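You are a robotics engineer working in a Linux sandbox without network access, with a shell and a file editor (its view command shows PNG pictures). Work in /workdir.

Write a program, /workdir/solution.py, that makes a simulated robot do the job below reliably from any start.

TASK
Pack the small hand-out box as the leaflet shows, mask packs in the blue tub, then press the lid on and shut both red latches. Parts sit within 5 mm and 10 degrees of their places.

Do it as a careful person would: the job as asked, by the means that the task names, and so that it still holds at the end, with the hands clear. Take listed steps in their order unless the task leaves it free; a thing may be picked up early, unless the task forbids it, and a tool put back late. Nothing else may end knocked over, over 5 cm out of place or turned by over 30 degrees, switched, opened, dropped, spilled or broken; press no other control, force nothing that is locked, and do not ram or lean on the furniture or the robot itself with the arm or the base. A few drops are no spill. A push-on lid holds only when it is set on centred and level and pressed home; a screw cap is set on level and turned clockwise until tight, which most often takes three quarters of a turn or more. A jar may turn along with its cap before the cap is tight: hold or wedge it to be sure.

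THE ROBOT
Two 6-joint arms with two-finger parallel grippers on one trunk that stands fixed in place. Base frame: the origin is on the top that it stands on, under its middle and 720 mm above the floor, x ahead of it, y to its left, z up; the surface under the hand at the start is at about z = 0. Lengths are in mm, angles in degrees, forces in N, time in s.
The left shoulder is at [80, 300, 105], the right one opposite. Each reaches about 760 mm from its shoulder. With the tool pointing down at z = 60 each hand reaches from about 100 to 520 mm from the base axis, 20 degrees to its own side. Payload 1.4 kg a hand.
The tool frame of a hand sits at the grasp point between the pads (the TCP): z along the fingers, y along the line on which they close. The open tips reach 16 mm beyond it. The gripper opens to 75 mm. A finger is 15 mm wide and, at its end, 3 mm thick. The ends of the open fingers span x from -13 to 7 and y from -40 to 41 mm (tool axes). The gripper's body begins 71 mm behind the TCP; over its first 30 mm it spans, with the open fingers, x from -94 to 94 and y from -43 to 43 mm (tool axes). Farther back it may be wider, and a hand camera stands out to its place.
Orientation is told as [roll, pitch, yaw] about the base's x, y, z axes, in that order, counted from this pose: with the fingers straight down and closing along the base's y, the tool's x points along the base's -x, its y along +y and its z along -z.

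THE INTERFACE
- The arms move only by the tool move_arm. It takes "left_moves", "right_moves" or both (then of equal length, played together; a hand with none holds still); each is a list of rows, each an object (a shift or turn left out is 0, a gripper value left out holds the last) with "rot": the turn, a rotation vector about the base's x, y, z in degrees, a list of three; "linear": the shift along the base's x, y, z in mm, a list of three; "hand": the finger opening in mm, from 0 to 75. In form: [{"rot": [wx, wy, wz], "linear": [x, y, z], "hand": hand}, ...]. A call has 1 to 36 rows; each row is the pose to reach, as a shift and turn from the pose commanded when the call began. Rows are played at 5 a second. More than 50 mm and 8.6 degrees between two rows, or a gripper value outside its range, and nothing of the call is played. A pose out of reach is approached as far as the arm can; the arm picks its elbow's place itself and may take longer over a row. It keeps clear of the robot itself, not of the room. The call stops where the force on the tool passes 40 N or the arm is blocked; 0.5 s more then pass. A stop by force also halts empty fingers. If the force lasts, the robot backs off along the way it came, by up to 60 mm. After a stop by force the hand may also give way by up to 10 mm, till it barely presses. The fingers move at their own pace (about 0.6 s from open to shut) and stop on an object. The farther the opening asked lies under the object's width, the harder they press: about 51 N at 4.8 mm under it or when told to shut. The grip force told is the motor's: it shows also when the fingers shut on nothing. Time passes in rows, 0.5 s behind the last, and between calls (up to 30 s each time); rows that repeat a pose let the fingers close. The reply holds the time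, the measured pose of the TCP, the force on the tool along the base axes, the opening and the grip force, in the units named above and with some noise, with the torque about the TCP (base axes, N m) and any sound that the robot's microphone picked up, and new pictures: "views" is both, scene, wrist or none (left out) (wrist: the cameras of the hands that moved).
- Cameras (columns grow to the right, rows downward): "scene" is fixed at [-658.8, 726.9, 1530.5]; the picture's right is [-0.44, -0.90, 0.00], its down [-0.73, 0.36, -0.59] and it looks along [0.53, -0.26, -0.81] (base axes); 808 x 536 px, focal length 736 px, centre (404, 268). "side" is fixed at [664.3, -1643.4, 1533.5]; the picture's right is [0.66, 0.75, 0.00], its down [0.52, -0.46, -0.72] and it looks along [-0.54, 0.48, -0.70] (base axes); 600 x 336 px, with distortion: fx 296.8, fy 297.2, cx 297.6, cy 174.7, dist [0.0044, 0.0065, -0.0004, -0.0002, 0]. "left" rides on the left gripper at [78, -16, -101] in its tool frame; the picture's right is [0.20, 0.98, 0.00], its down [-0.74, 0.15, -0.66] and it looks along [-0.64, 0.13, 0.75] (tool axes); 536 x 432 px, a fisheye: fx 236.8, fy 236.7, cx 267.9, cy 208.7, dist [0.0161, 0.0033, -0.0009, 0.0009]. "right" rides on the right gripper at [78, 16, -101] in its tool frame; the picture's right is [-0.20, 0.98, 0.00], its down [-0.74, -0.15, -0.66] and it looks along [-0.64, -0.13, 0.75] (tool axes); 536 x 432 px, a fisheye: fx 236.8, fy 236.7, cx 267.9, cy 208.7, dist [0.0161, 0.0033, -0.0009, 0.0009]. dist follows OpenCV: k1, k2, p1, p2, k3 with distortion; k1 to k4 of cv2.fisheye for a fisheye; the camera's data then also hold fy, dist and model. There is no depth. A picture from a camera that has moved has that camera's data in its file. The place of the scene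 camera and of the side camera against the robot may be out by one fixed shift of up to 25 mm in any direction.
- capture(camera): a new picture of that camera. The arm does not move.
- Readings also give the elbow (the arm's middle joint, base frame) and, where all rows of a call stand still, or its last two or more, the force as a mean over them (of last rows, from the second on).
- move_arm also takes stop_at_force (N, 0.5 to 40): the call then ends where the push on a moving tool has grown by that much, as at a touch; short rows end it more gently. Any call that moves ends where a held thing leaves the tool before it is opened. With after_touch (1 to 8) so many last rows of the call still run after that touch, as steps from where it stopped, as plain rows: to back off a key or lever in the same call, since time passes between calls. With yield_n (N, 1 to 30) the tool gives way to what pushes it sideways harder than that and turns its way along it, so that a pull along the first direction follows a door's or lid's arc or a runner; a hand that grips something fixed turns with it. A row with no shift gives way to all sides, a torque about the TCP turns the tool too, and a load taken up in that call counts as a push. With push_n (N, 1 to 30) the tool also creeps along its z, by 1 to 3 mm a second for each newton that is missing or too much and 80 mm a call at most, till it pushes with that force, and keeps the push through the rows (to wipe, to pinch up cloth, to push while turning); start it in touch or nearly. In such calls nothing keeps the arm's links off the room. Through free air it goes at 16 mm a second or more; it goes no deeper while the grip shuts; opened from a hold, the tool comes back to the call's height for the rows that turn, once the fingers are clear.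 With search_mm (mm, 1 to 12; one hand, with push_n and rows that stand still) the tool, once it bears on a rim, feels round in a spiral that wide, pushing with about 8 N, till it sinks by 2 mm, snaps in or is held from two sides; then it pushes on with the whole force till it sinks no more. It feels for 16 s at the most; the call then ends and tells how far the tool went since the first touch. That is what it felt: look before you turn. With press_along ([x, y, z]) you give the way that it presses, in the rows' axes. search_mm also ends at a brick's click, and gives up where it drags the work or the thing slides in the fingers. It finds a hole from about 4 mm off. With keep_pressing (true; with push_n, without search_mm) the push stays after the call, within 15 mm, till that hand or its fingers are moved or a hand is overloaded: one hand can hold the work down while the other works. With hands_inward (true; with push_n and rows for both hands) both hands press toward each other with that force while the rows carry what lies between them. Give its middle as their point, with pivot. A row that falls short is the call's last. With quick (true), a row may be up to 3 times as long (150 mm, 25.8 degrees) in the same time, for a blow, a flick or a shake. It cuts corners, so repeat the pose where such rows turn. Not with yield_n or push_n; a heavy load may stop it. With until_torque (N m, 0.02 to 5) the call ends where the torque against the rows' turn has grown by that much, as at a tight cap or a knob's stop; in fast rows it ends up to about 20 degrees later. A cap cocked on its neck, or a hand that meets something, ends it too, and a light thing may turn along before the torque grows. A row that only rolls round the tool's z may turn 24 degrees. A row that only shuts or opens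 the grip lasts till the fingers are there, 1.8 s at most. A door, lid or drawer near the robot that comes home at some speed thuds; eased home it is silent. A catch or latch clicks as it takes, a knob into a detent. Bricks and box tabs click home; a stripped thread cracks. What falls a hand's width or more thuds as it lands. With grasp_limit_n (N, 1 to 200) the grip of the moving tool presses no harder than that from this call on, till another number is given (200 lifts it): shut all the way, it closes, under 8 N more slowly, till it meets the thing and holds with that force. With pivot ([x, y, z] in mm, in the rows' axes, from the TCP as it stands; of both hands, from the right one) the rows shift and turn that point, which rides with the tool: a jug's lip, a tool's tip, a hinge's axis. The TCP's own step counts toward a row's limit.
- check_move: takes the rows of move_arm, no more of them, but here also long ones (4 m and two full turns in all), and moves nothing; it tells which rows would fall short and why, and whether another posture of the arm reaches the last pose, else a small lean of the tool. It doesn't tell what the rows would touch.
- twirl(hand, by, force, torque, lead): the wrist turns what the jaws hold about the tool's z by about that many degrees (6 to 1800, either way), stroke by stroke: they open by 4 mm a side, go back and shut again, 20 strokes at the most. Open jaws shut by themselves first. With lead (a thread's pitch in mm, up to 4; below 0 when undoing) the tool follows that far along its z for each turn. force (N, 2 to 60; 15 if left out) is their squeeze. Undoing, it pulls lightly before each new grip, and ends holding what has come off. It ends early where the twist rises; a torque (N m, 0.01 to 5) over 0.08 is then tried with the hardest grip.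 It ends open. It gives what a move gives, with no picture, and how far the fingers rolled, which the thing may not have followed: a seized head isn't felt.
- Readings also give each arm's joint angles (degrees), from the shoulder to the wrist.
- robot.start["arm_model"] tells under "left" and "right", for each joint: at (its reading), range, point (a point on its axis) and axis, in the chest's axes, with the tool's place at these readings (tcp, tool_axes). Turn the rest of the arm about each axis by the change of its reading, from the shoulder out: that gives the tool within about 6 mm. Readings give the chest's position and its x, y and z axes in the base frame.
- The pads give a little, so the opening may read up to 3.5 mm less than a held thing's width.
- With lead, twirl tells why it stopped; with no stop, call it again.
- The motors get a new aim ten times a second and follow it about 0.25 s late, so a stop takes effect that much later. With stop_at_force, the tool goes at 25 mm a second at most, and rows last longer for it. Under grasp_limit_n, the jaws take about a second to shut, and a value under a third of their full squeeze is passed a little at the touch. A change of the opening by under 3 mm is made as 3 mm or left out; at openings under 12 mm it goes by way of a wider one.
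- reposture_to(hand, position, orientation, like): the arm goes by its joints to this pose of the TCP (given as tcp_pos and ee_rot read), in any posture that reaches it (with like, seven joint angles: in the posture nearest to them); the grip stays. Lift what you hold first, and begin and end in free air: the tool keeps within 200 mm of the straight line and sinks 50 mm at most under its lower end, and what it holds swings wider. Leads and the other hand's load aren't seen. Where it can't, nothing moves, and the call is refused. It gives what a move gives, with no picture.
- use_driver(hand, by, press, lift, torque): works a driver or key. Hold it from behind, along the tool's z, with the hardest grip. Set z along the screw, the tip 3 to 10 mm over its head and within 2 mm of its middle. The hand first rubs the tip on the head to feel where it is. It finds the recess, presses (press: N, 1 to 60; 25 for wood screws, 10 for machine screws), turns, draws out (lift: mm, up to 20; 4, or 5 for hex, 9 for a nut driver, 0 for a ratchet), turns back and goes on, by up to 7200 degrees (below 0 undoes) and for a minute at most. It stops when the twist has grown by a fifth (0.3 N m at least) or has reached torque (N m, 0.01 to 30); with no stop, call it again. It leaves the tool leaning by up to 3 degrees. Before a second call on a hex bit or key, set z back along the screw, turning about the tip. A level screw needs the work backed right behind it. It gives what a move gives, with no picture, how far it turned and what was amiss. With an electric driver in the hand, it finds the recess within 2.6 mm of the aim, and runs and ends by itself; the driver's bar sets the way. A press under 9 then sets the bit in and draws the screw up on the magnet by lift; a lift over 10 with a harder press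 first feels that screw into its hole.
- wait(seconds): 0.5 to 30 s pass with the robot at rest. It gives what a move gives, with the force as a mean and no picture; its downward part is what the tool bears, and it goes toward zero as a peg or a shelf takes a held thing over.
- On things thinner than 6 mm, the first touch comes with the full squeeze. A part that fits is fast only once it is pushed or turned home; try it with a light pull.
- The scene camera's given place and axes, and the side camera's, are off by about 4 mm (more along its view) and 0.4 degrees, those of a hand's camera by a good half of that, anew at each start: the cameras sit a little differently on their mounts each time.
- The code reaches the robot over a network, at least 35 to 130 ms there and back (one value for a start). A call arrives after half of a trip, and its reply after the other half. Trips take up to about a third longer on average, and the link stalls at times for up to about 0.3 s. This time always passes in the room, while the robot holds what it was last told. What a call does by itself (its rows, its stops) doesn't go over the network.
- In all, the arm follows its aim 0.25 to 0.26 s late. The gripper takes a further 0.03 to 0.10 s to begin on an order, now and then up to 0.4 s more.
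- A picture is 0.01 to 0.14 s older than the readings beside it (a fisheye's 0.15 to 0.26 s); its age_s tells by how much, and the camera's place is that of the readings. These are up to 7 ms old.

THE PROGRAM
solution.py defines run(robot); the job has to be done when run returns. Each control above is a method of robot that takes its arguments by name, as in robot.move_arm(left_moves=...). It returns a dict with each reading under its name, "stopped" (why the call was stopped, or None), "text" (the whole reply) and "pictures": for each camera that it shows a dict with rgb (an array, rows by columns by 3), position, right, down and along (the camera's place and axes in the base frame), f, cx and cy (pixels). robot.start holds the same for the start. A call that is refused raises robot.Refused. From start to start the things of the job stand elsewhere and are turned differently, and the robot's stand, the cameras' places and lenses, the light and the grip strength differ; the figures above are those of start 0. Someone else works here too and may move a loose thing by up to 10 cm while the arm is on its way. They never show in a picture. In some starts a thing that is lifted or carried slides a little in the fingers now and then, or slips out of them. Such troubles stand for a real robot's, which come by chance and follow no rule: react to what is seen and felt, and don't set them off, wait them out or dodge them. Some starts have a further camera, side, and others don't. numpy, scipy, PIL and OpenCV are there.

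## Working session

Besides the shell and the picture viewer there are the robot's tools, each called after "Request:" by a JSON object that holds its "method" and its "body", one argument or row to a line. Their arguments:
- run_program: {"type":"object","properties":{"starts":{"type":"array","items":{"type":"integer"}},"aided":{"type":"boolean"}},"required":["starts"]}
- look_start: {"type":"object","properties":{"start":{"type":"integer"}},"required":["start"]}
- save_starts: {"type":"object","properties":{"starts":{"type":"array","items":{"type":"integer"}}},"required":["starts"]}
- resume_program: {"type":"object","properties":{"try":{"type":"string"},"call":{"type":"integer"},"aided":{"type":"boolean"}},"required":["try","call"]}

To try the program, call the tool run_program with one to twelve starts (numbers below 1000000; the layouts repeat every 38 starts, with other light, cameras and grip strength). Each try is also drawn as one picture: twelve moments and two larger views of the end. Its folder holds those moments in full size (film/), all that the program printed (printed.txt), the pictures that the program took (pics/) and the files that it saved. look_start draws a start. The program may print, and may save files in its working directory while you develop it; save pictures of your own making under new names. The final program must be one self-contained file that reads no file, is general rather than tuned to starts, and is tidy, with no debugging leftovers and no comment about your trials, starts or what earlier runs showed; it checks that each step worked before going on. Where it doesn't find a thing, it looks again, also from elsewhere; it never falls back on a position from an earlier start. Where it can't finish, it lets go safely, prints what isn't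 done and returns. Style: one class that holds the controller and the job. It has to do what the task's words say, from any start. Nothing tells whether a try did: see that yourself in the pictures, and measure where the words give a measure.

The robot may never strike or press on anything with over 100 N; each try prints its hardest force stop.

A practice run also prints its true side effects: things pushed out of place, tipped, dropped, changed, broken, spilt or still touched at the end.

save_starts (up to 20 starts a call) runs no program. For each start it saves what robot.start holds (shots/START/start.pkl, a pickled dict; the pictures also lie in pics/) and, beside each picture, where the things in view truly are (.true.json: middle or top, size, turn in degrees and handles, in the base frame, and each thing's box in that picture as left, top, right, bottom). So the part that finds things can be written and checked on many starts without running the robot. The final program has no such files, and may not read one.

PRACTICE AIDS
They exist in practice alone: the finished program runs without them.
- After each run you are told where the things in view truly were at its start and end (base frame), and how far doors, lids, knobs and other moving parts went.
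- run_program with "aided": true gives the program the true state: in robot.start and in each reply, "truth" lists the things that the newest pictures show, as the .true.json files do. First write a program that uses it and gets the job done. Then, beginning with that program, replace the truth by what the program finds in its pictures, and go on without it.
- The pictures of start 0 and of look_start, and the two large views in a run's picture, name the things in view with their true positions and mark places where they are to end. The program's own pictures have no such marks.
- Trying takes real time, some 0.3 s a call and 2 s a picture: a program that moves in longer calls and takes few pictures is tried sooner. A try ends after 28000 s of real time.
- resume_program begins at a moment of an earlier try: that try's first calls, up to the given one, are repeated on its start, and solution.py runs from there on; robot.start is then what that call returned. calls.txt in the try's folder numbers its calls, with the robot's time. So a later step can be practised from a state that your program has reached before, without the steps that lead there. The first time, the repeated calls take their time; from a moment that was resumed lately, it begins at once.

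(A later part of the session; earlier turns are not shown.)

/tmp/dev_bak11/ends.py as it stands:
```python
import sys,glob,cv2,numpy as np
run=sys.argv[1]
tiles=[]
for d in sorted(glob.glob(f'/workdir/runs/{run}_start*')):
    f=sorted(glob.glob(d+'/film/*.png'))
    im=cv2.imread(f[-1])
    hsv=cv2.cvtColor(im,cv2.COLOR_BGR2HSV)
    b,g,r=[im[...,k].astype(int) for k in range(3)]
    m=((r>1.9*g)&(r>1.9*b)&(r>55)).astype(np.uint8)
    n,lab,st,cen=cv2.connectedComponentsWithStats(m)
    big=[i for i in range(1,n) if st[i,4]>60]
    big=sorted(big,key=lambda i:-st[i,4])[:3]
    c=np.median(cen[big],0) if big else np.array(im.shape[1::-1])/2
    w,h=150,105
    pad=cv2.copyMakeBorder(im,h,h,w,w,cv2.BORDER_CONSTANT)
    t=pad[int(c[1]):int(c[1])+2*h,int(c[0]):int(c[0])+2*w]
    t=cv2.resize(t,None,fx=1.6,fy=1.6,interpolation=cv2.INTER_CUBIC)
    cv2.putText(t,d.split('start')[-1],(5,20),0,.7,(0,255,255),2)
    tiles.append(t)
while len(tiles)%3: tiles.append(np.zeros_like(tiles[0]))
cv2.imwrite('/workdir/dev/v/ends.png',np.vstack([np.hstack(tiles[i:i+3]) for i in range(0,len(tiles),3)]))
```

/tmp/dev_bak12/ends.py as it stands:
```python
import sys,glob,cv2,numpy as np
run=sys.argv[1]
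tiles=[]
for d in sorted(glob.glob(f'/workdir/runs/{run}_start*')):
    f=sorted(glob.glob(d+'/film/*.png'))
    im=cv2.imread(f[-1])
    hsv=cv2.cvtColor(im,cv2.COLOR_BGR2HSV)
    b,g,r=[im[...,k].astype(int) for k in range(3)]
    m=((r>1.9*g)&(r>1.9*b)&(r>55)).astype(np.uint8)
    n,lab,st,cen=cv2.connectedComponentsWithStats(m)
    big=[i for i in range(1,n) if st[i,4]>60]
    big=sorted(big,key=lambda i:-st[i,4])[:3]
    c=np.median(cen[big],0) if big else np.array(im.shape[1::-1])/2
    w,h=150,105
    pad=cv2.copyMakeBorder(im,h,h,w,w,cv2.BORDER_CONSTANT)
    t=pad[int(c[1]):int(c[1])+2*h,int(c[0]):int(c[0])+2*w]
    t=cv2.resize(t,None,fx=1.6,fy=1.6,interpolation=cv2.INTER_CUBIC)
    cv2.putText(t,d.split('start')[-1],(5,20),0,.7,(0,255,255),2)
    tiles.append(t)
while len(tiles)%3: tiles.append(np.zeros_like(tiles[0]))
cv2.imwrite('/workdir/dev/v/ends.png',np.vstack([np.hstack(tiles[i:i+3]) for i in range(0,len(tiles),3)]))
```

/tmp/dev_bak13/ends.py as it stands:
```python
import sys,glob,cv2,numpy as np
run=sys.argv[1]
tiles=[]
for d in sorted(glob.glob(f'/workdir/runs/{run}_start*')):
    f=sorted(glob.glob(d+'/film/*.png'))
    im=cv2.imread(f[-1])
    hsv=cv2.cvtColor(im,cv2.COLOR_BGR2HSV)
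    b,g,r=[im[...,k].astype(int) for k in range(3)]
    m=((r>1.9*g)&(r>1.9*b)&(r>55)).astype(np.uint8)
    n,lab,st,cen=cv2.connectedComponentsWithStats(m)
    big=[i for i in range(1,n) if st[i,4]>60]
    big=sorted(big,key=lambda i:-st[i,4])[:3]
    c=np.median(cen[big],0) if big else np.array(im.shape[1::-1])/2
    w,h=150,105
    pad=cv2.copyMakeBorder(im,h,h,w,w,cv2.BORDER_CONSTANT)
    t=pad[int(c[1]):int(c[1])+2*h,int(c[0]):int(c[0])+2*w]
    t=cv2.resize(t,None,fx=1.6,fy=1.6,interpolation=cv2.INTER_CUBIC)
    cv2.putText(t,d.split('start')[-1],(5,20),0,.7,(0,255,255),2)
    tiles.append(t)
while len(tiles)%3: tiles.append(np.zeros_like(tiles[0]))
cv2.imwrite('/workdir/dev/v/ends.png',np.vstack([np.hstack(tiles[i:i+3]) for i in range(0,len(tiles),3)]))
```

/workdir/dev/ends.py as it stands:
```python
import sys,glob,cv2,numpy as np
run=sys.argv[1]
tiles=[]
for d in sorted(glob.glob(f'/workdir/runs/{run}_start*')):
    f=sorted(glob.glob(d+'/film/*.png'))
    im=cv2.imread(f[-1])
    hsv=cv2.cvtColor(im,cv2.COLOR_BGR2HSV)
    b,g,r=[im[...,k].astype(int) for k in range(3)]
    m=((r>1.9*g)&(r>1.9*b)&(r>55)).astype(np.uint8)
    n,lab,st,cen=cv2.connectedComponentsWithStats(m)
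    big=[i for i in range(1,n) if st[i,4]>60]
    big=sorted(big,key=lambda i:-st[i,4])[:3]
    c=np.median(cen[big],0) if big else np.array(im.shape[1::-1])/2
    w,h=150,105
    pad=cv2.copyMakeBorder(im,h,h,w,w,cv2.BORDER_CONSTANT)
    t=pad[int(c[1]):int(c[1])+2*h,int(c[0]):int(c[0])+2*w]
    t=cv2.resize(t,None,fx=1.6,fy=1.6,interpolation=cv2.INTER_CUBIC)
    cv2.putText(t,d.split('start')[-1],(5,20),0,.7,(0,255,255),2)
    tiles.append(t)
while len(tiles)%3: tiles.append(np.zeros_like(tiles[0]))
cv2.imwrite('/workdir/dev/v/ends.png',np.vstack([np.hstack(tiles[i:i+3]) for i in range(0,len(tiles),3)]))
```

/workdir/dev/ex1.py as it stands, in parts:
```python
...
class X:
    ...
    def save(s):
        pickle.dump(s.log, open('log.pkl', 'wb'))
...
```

```bash
cd /workdir/dev; cmp ../solution.py /tmp/final_v2.py && echo "solution.py is the validated build"; python3 ends.py 058; cut -c1-1500 /tmp/t102.out; for s in 187 188 195; do echo $s; cat ../runs/058_start$s/printed.txt; done
```

```text
solution.py is the validated build
435 looks 240 checked; top leads [(-11, 89, None, '0_start169', 42), (-11, 142, None, '0_start169', 27), (-8, 16, None, '7_start184', 124), (-8, 189, None, '0_start169', 44), (-5, 10, None, '4_start170', 21), (-5, 17, 'bottle', '3_start173', 238), (-3, 34, 'wipes', '3_start173', 114), (-3, 97, None, '0_start169', 30), (0, 14, 'bottle', '3_start173', 263), (3, 72, None, '3_start173', 362), (4, 15, 'bottle', '3_start173', 275), (4, 41, None, '3_start173', 248), (7, 12, 'bottle', '3_start173', 262), (7, 15, 'wipes', '3_start173', 132), (10, 13, 'wipes', '3_start173', 100)] time 0.9493592180054763
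low wanted [(0.0, 'bottle', '053_start173', 297), (0.0, 'mask', '053_start173', 60), (0.0, 'mask', '053_start173', 61), (0.01, 'bottle', '053_start173', 296), (0.03, 'wipes', '053_start173', 210), (0.05, 'mask', '053_start173', 36), (0.05, 'mask', '053_start173', 88), (0.05, 'tub', '053_start173', 21)]
box | 65 | refit | 18 | lost by share | 23 | caught | 21 | missed | (('054_start170', 215), 45, 49, [0.45, 274.97], ([4.0, 132.0], [13.0, 148.0])) | (('054_start168', 178), 39, 10, [0.77, 200.85], ([66.0, 270.0], [66.0, 270.0])) | (('057_start184', 166), -43, 47, [0.39, 213.79], ([-7.0, 70.0], [-7.0, 70.0]))
tub | 13 | refit | 0 | lost by share | 1 | caught | 4 | missed | (('054_start170', 36), 45, 34, [0.62, 137.35], ([21.0, 77.0], [21.0, 77.0])) | (('054_start170', 37), -38, 35, [0.77, 78.14], ([26.0, 60.0], [26.0, 60.0])) | (('054_start174', 33), 45, 45, [0.49, 148.9], ([13.0, 66.0], [13.0, 66.0])) | (('054_start174', 34), -38, 34, [0.77, 140.82], ([41.0, 84.0], [41.0, 84.0])) | (('054_start174', 44), -29, 34, [0.81, 151.84], ([56.0, 101.0], [56.0, 101.0])) | (('054_start168', 36), -41, 38, [0.64, 135.87], ([23.0, 73.0], [23.0, 73.0])) | (('054_start168', 37), -45, 50, [0.51, 132.42], ([10.0, 57.0], [10.0, 57.0])) | (('054_start168', 59), 38, 34, [0.84, 122.64], ([48.0, 89.0], [48.0, 89.0]))
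mask | 25 | refit | 0 | lost by share | 5 | caught | 20 | missed
wipes | 17 | refit | 0 | lost by share | 10 | caught | 3 | missed | (('053_start173', 100), 30, 39, [0.32, 49.81], ([-5.0, 12.0], [-5.0, 9.0])) | (('053_start173', 147), -52, 46, [0.38, 70.49], ([-4.0, 17.0], [-0.0, 12.0])) | (('054_start168', 215), -52, 55, [0.31, 43.03], ([-6.0, 8.0], [-6.0, 8.0])) | (('054_start168', 229), -28, 40, [0.36, 56.73], ([-5.0, 14.0], [-5.0, 14.0]))
bottle | 8 | refit | 0 | lost by share | 4 | caught | 1 | missed | (('053_start173', 250), -29, 16, [0.81, 54.71], ([20.0, 29.0], [20.0, 29.0])) | (('053_start173', 262), 52, 52, [0.32, 51.45], ([-7.0, 14.0], [-7.0, 14.0])) | (('053_start173', 276), -29, 25, [0.3, 66.19], ([-9.0, 12.0], [0.0, 0.0]))
lid | 11 | refit | 0 | lost by share | 4 | caught | 6 | missed | (('050_start169', 62), -55, 51, [0.78, 363.88], ([118.0, 220.0], [118.0, 220.0]))
187
Setback: a wipes slipped out of the fingers
Setback: the lid is not where it was
The box is packed and shut.
188
Setback: the lid is not where it was
Setback: the lid is not where it was
The box is packed and shut.
195
Setback: a mask would not go in
The box is packed and shut.
```

View /workdir/dev/v/ends.png

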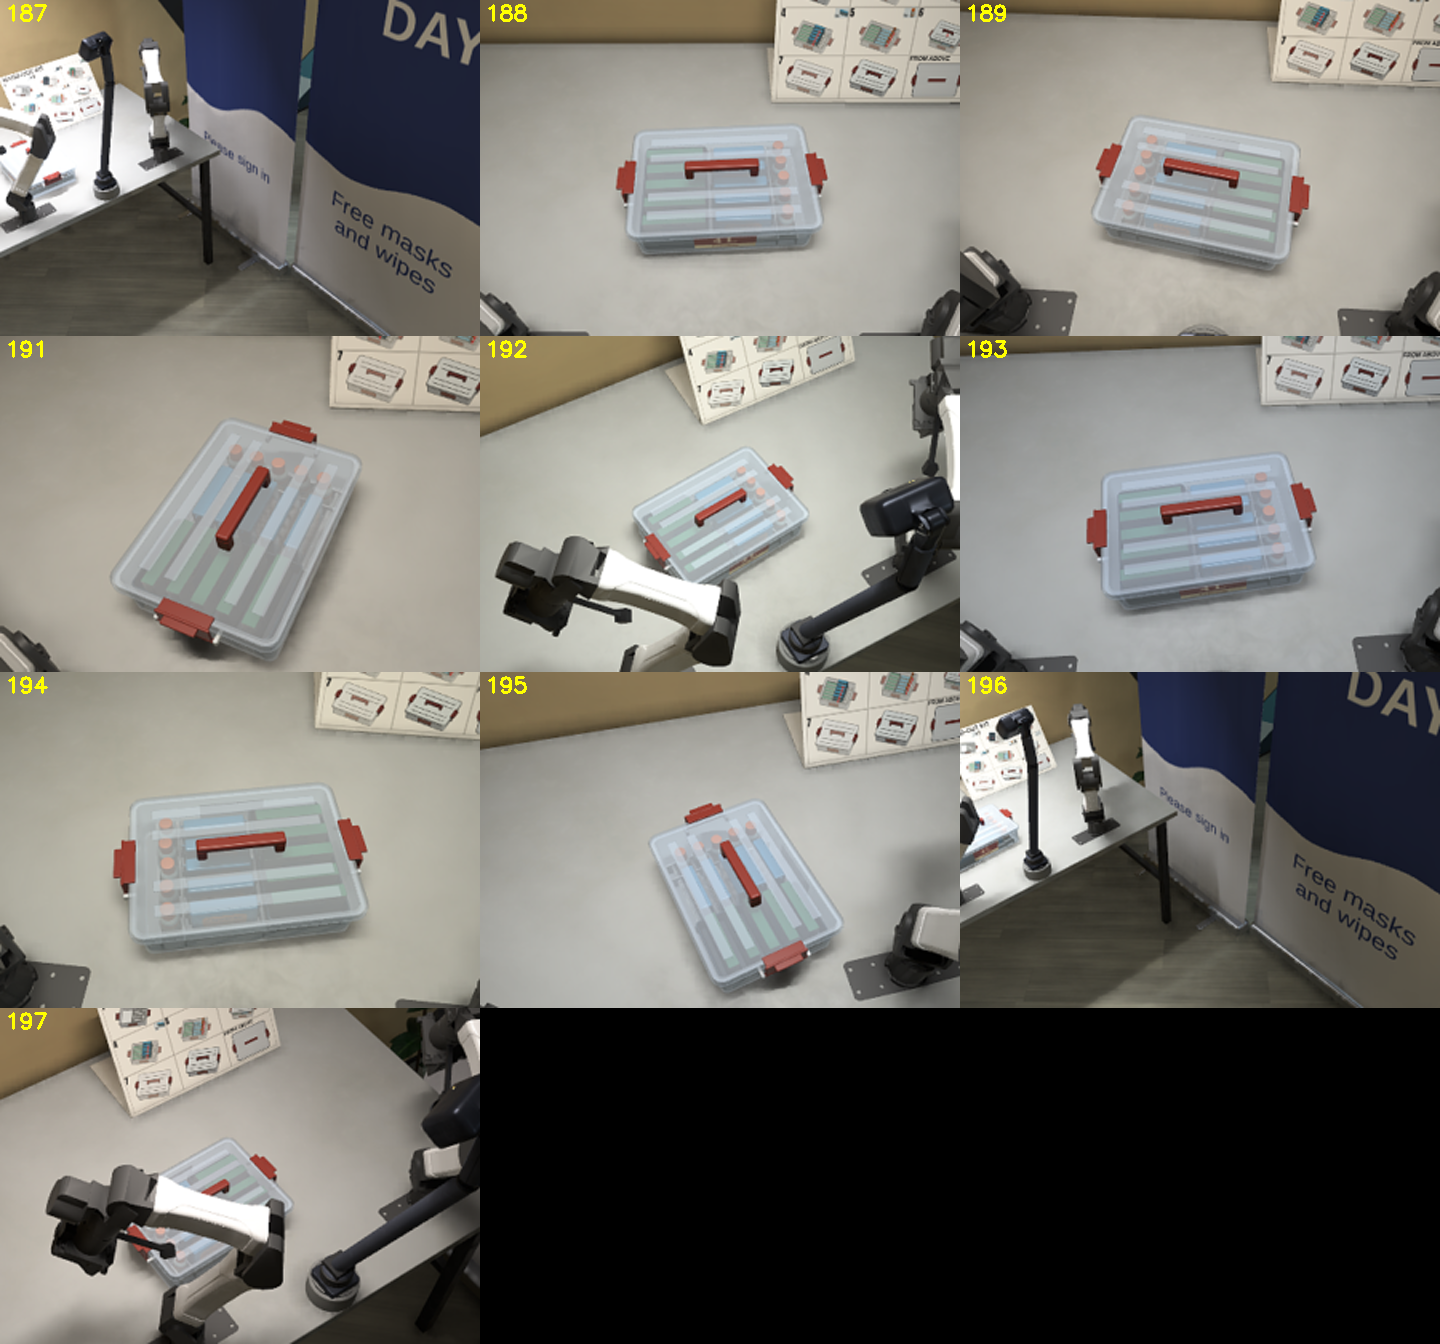

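```bash
cd /workdir; cmp solution.py /tmp/final_v2.py && echo same; ls runs/058_start187 runs/058_start196 | head -30
```

```text
same
runs/058_start187:
calls.txt
film
film.png
pics
printed.txt
solution.py

runs/058_start196:
calls.txt
film
film.png
pics
printed.txt
solution.py
```

View /workdir/runs/058_start187/film.png

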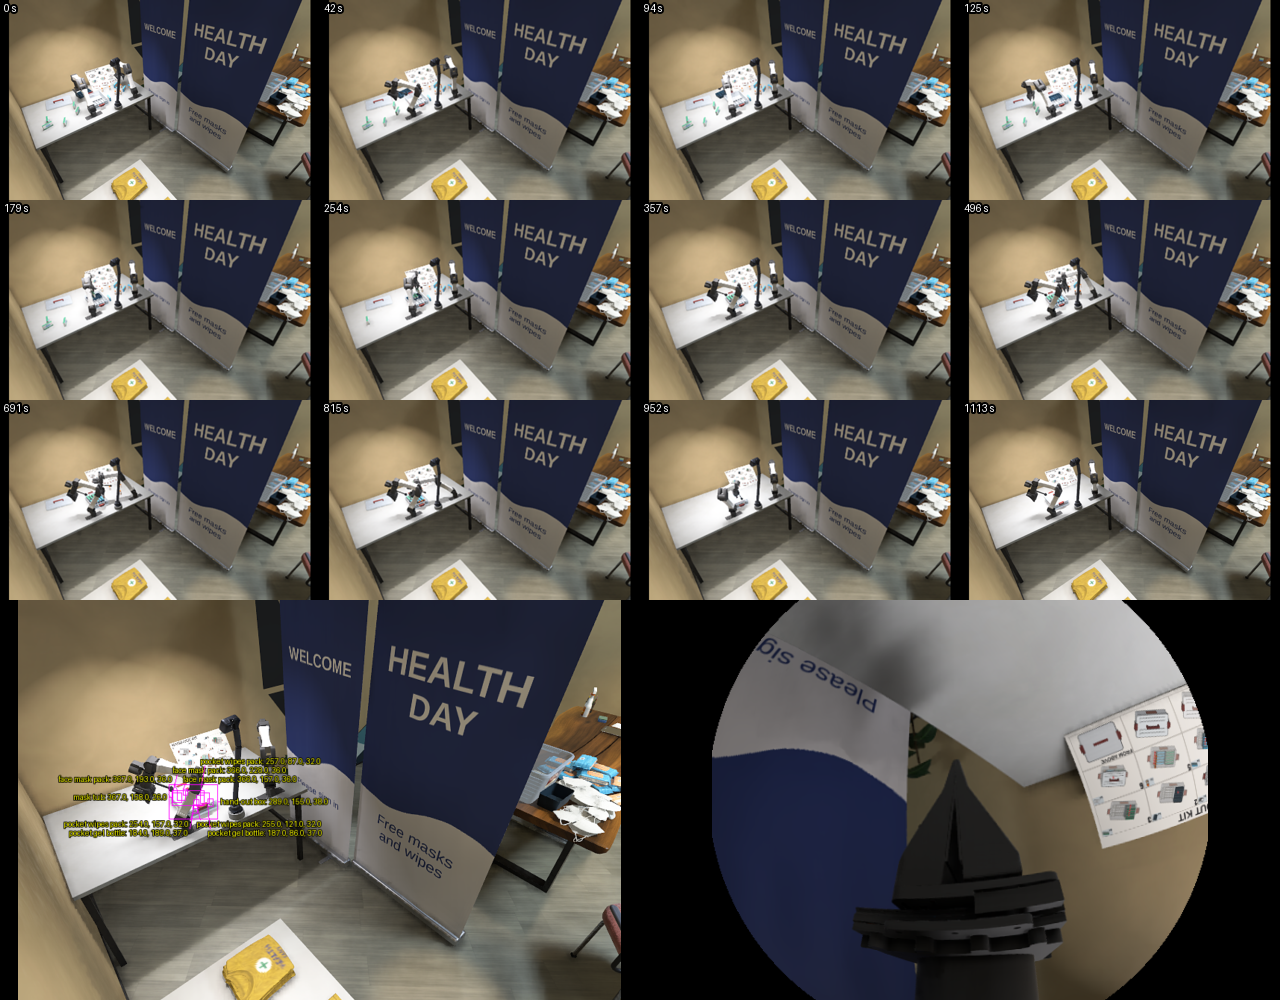

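View /workdir/runs/058_start196/film.png

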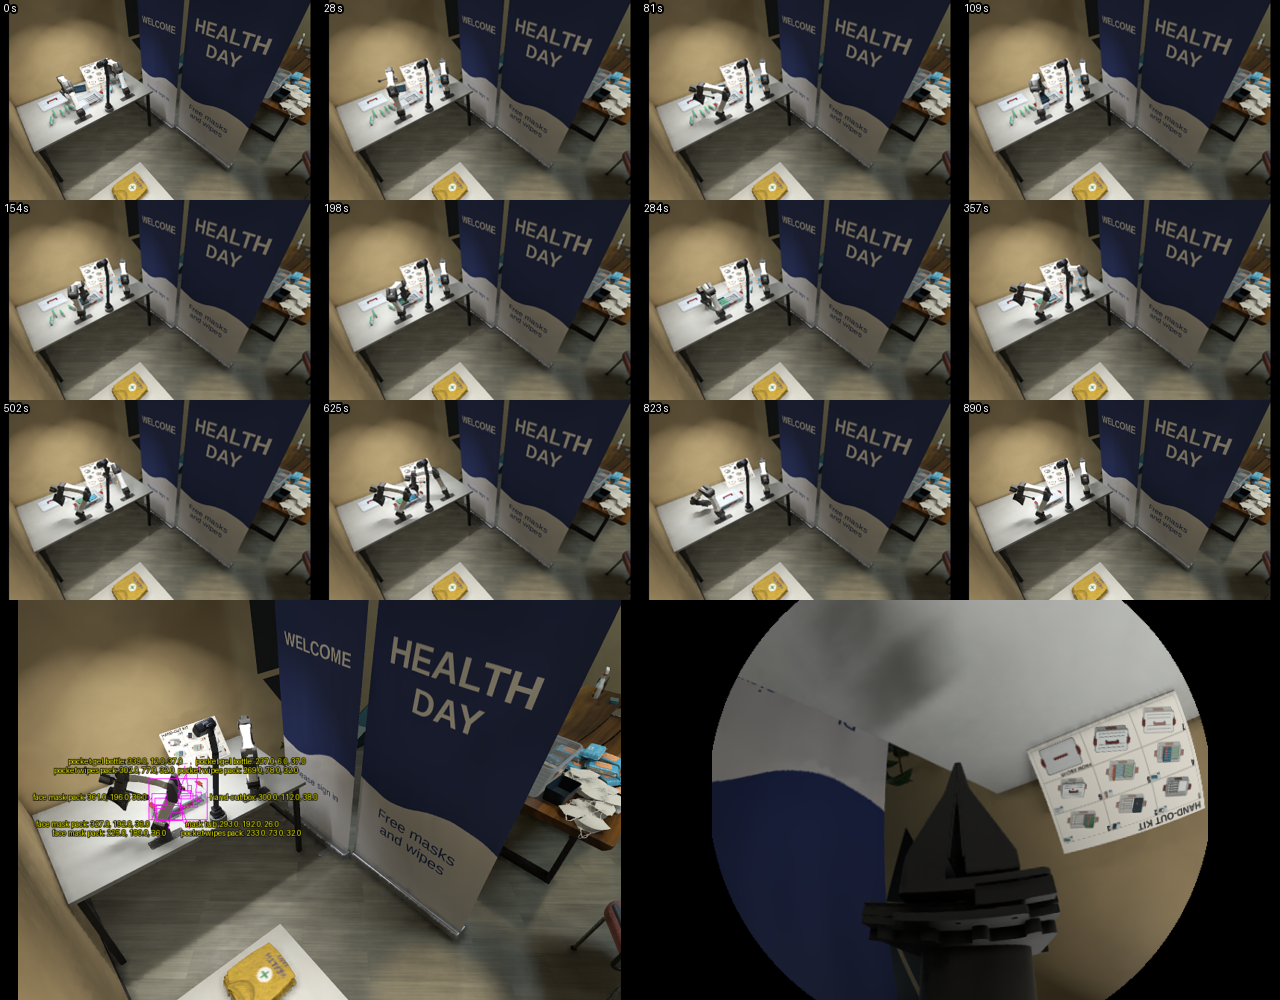

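```bash
cd /workdir; python3 - <<'E'
import glob
from PIL import Image, ImageDraw
rows=[]
for s in (187,196):
    fs=sorted(f for f in glob.glob(f'runs/058_start{s}/pics/*') if f.endswith(('.png','.jpg')) and ('left' in f or 'right' in f))[-3:]
    print(fs); rows.append(fs)
W=Image.new('RGB',(536*3,432*2))
for r,fs in enumerate(rows):
    for c,f in enumerate(fs):
        im=Image.open(f).convert('RGB').resize((536,432)); ImageDraw.Draw(im).text((4,4),f,fill='yellow'); W.paste(im,(536*c,432*r))
W.save('dev/v/ends2.png')
E
tail -n 5 runs/058_start187/printed.txt runs/058_start196/printed.txt
```

```text
['runs/058_start187/pics/409_left.png', 'runs/058_start187/pics/410_left.png', 'runs/058_start187/pics/417_left.png']
['runs/058_start196/pics/330_right.png', 'runs/058_start196/pics/339_right.png', 'runs/058_start196/pics/346_right.png']
==> runs/058_start187/printed.txt <==
Setback: a wipes slipped out of the fingers
Setback: the lid is not where it was
The box is packed and shut.

==> runs/058_start196/printed.txt <==
The box is packed and shut.
```

View /workdir/dev/v/ends2.png

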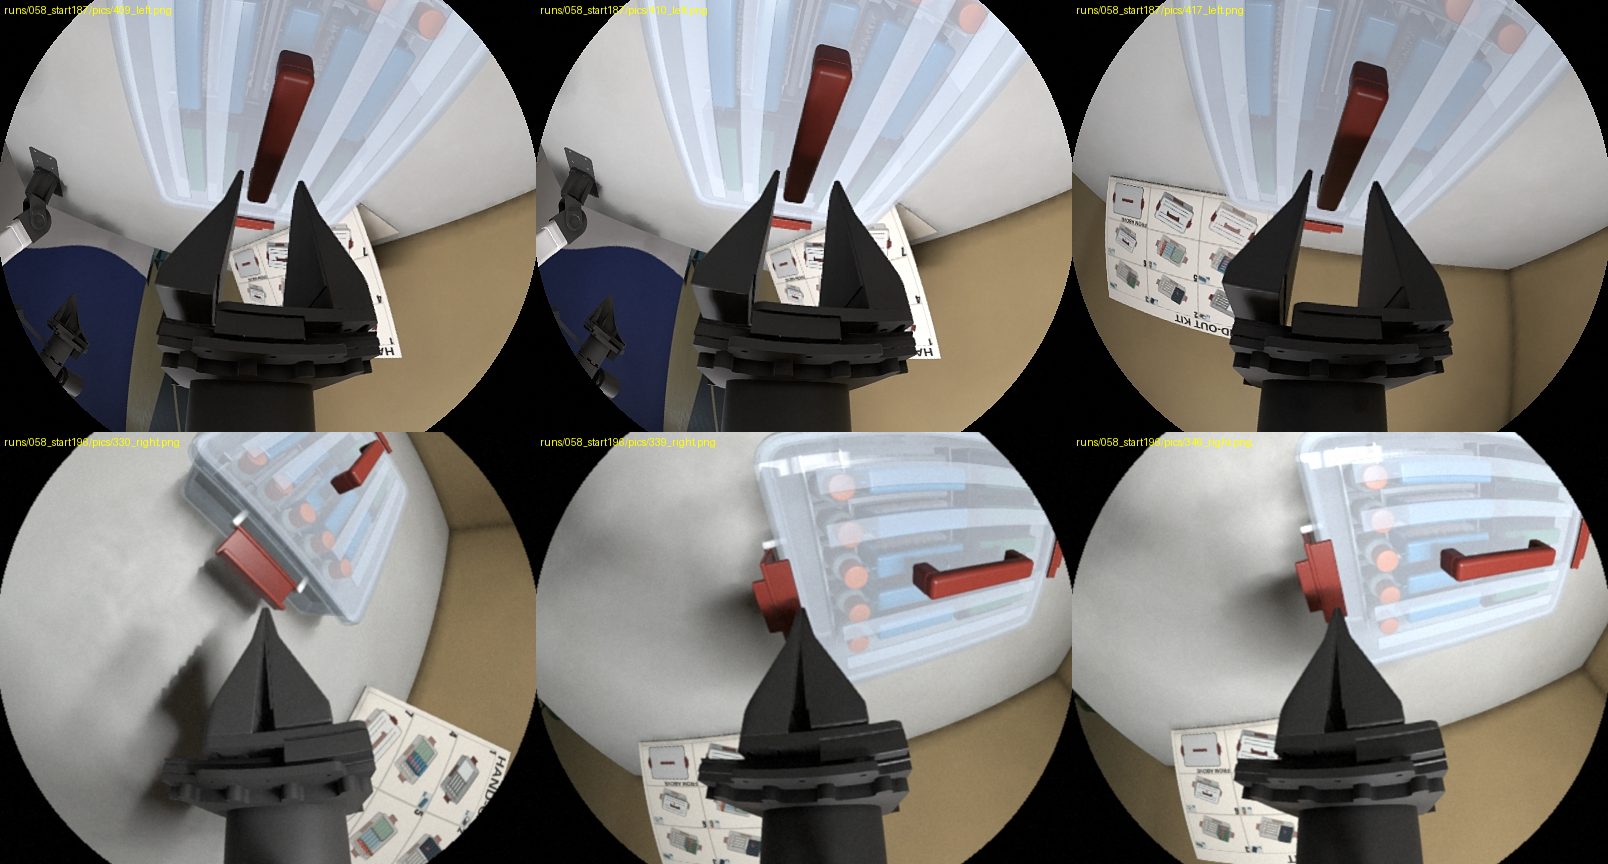

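```bash
cd /workdir; for s in 187 196; do echo == $s; wc -l runs/058_start$s/calls.txt; grep -i -n click runs/058_start$s/calls.txt | tail -4 | cut -c1-200; tail -n 3 runs/058_start$s/calls.txt | cut -c1-160; ls runs/058_start$s/film | tail -4; ls runs/058_start$s/pics | grep -v json | tail -6; done
python3 - <<'E'
import glob
from PIL import Image, ImageDraw
W=Image.new('RGB',(1600,1200))
for r,s in enumerate((187,196)):
    fs=sorted(glob.glob(f'runs/058_start{s}/film/*'))
    print(fs[-4:])
    fs=[f for f in fs if f.endswith(('.png','.jpg'))][-2:]
    for c,f in enumerate(fs):
        im=Image.open(f).convert('RGB'); w,h=im.size
        im=im.crop((int(w*.17),int(h*.38),int(w*.39),int(h*.63))).resize((800,600),Image.LANCZOS)
        ImageDraw.Draw(im).text((4,4),f,fill='yellow'); W.paste(im,(800*c,600*r))
W.save('dev/v/ends3.png')
E
```

```text
== 187
364 runs/058_start187/calls.txt
362 1107.4 s move_arm
363 1109.9 s move_arm
364 1112.8 s move_arm
08_691s.png
09_815s.png
10_952s.png
11_1113s.png
390_right.png
399_right.png
407_right.png
409_left.png
410_left.png
417_left.png
== 196
297 runs/058_start196/calls.txt
295 883.6 s move_arm
296 885.6 s move_arm
297 889.5 s move_arm
08_502s.png
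09_625s.png
10_823s.png
11_890s.png
312_left.png
321_left.png
328_left.png
330_right.png
339_right.png
346_right.png
['runs/058_start187/film/08_691s.png', 'runs/058_start187/film/09_815s.png', 'runs/058_start187/film/10_952s.png', 'runs/058_start187/film/11_1113s.png']
['runs/058_start196/film/08_502s.png', 'runs/058_start196/film/09_625s.png', 'runs/058_start196/film/10_823s.png', 'runs/058_start196/film/11_890s.png']
```

View /workdir/dev/v/ends3.png

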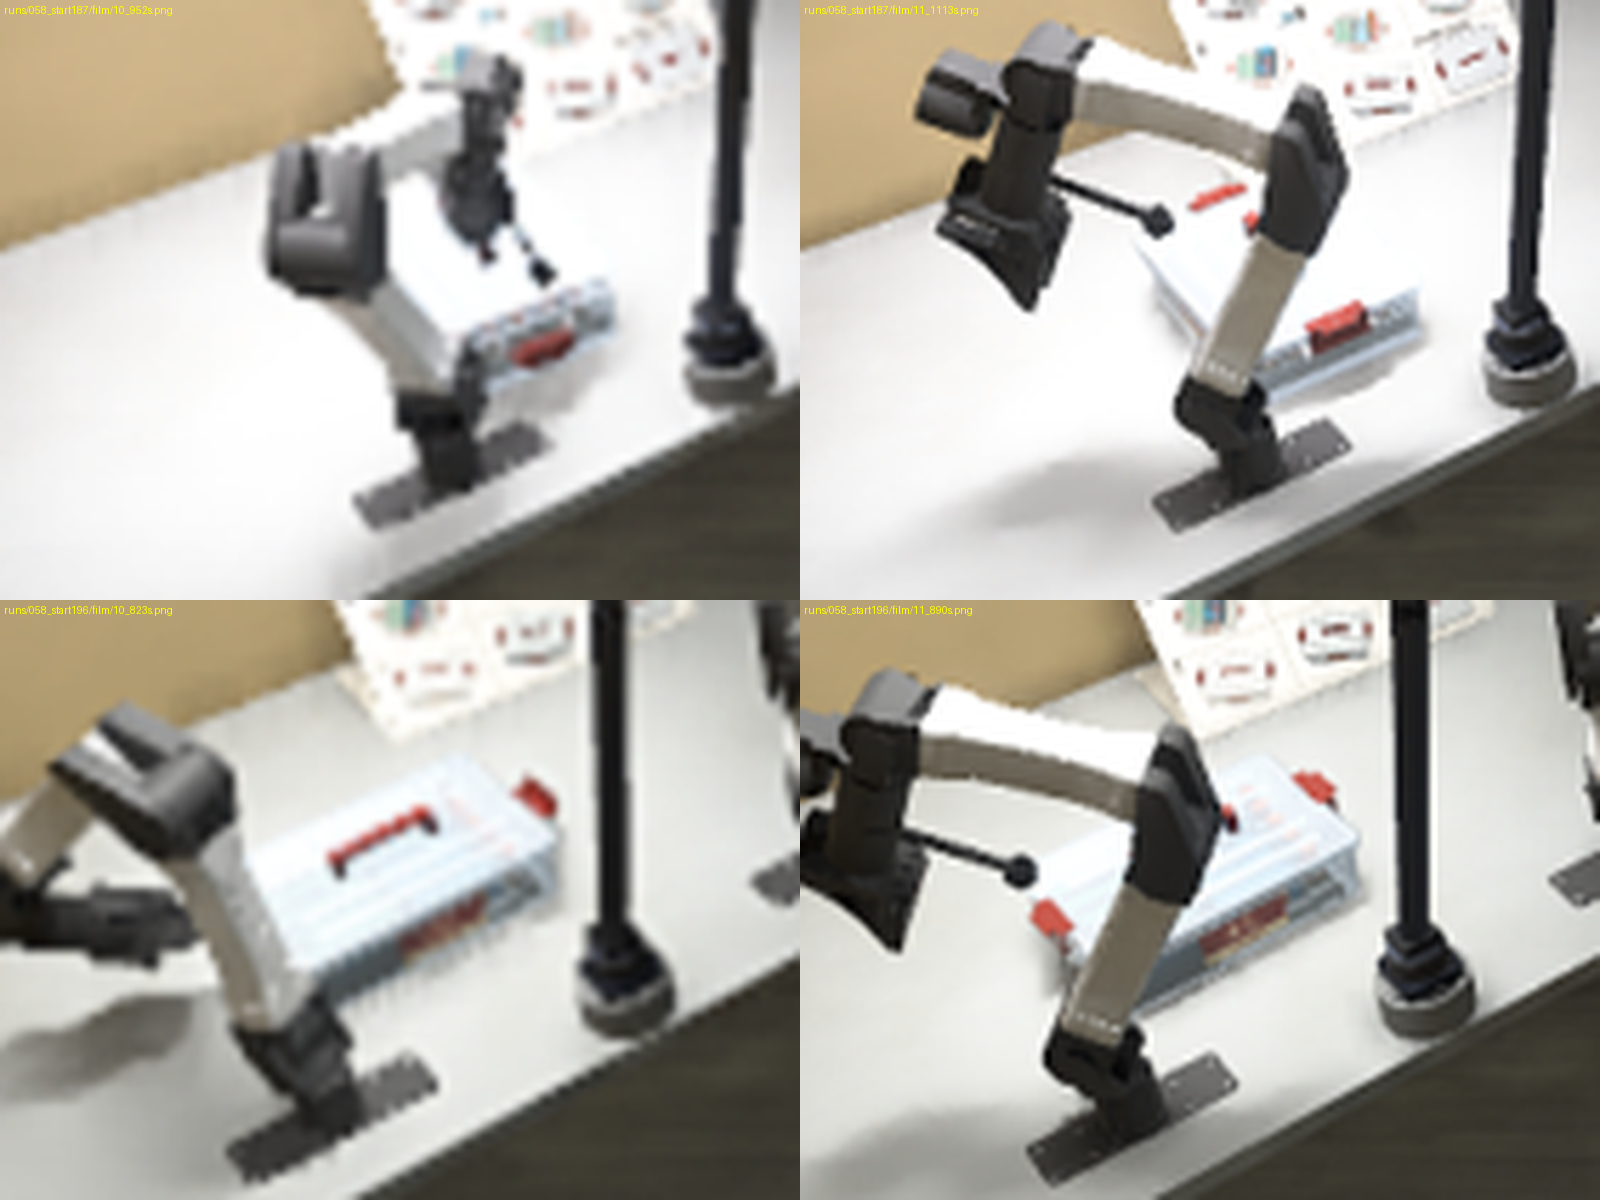

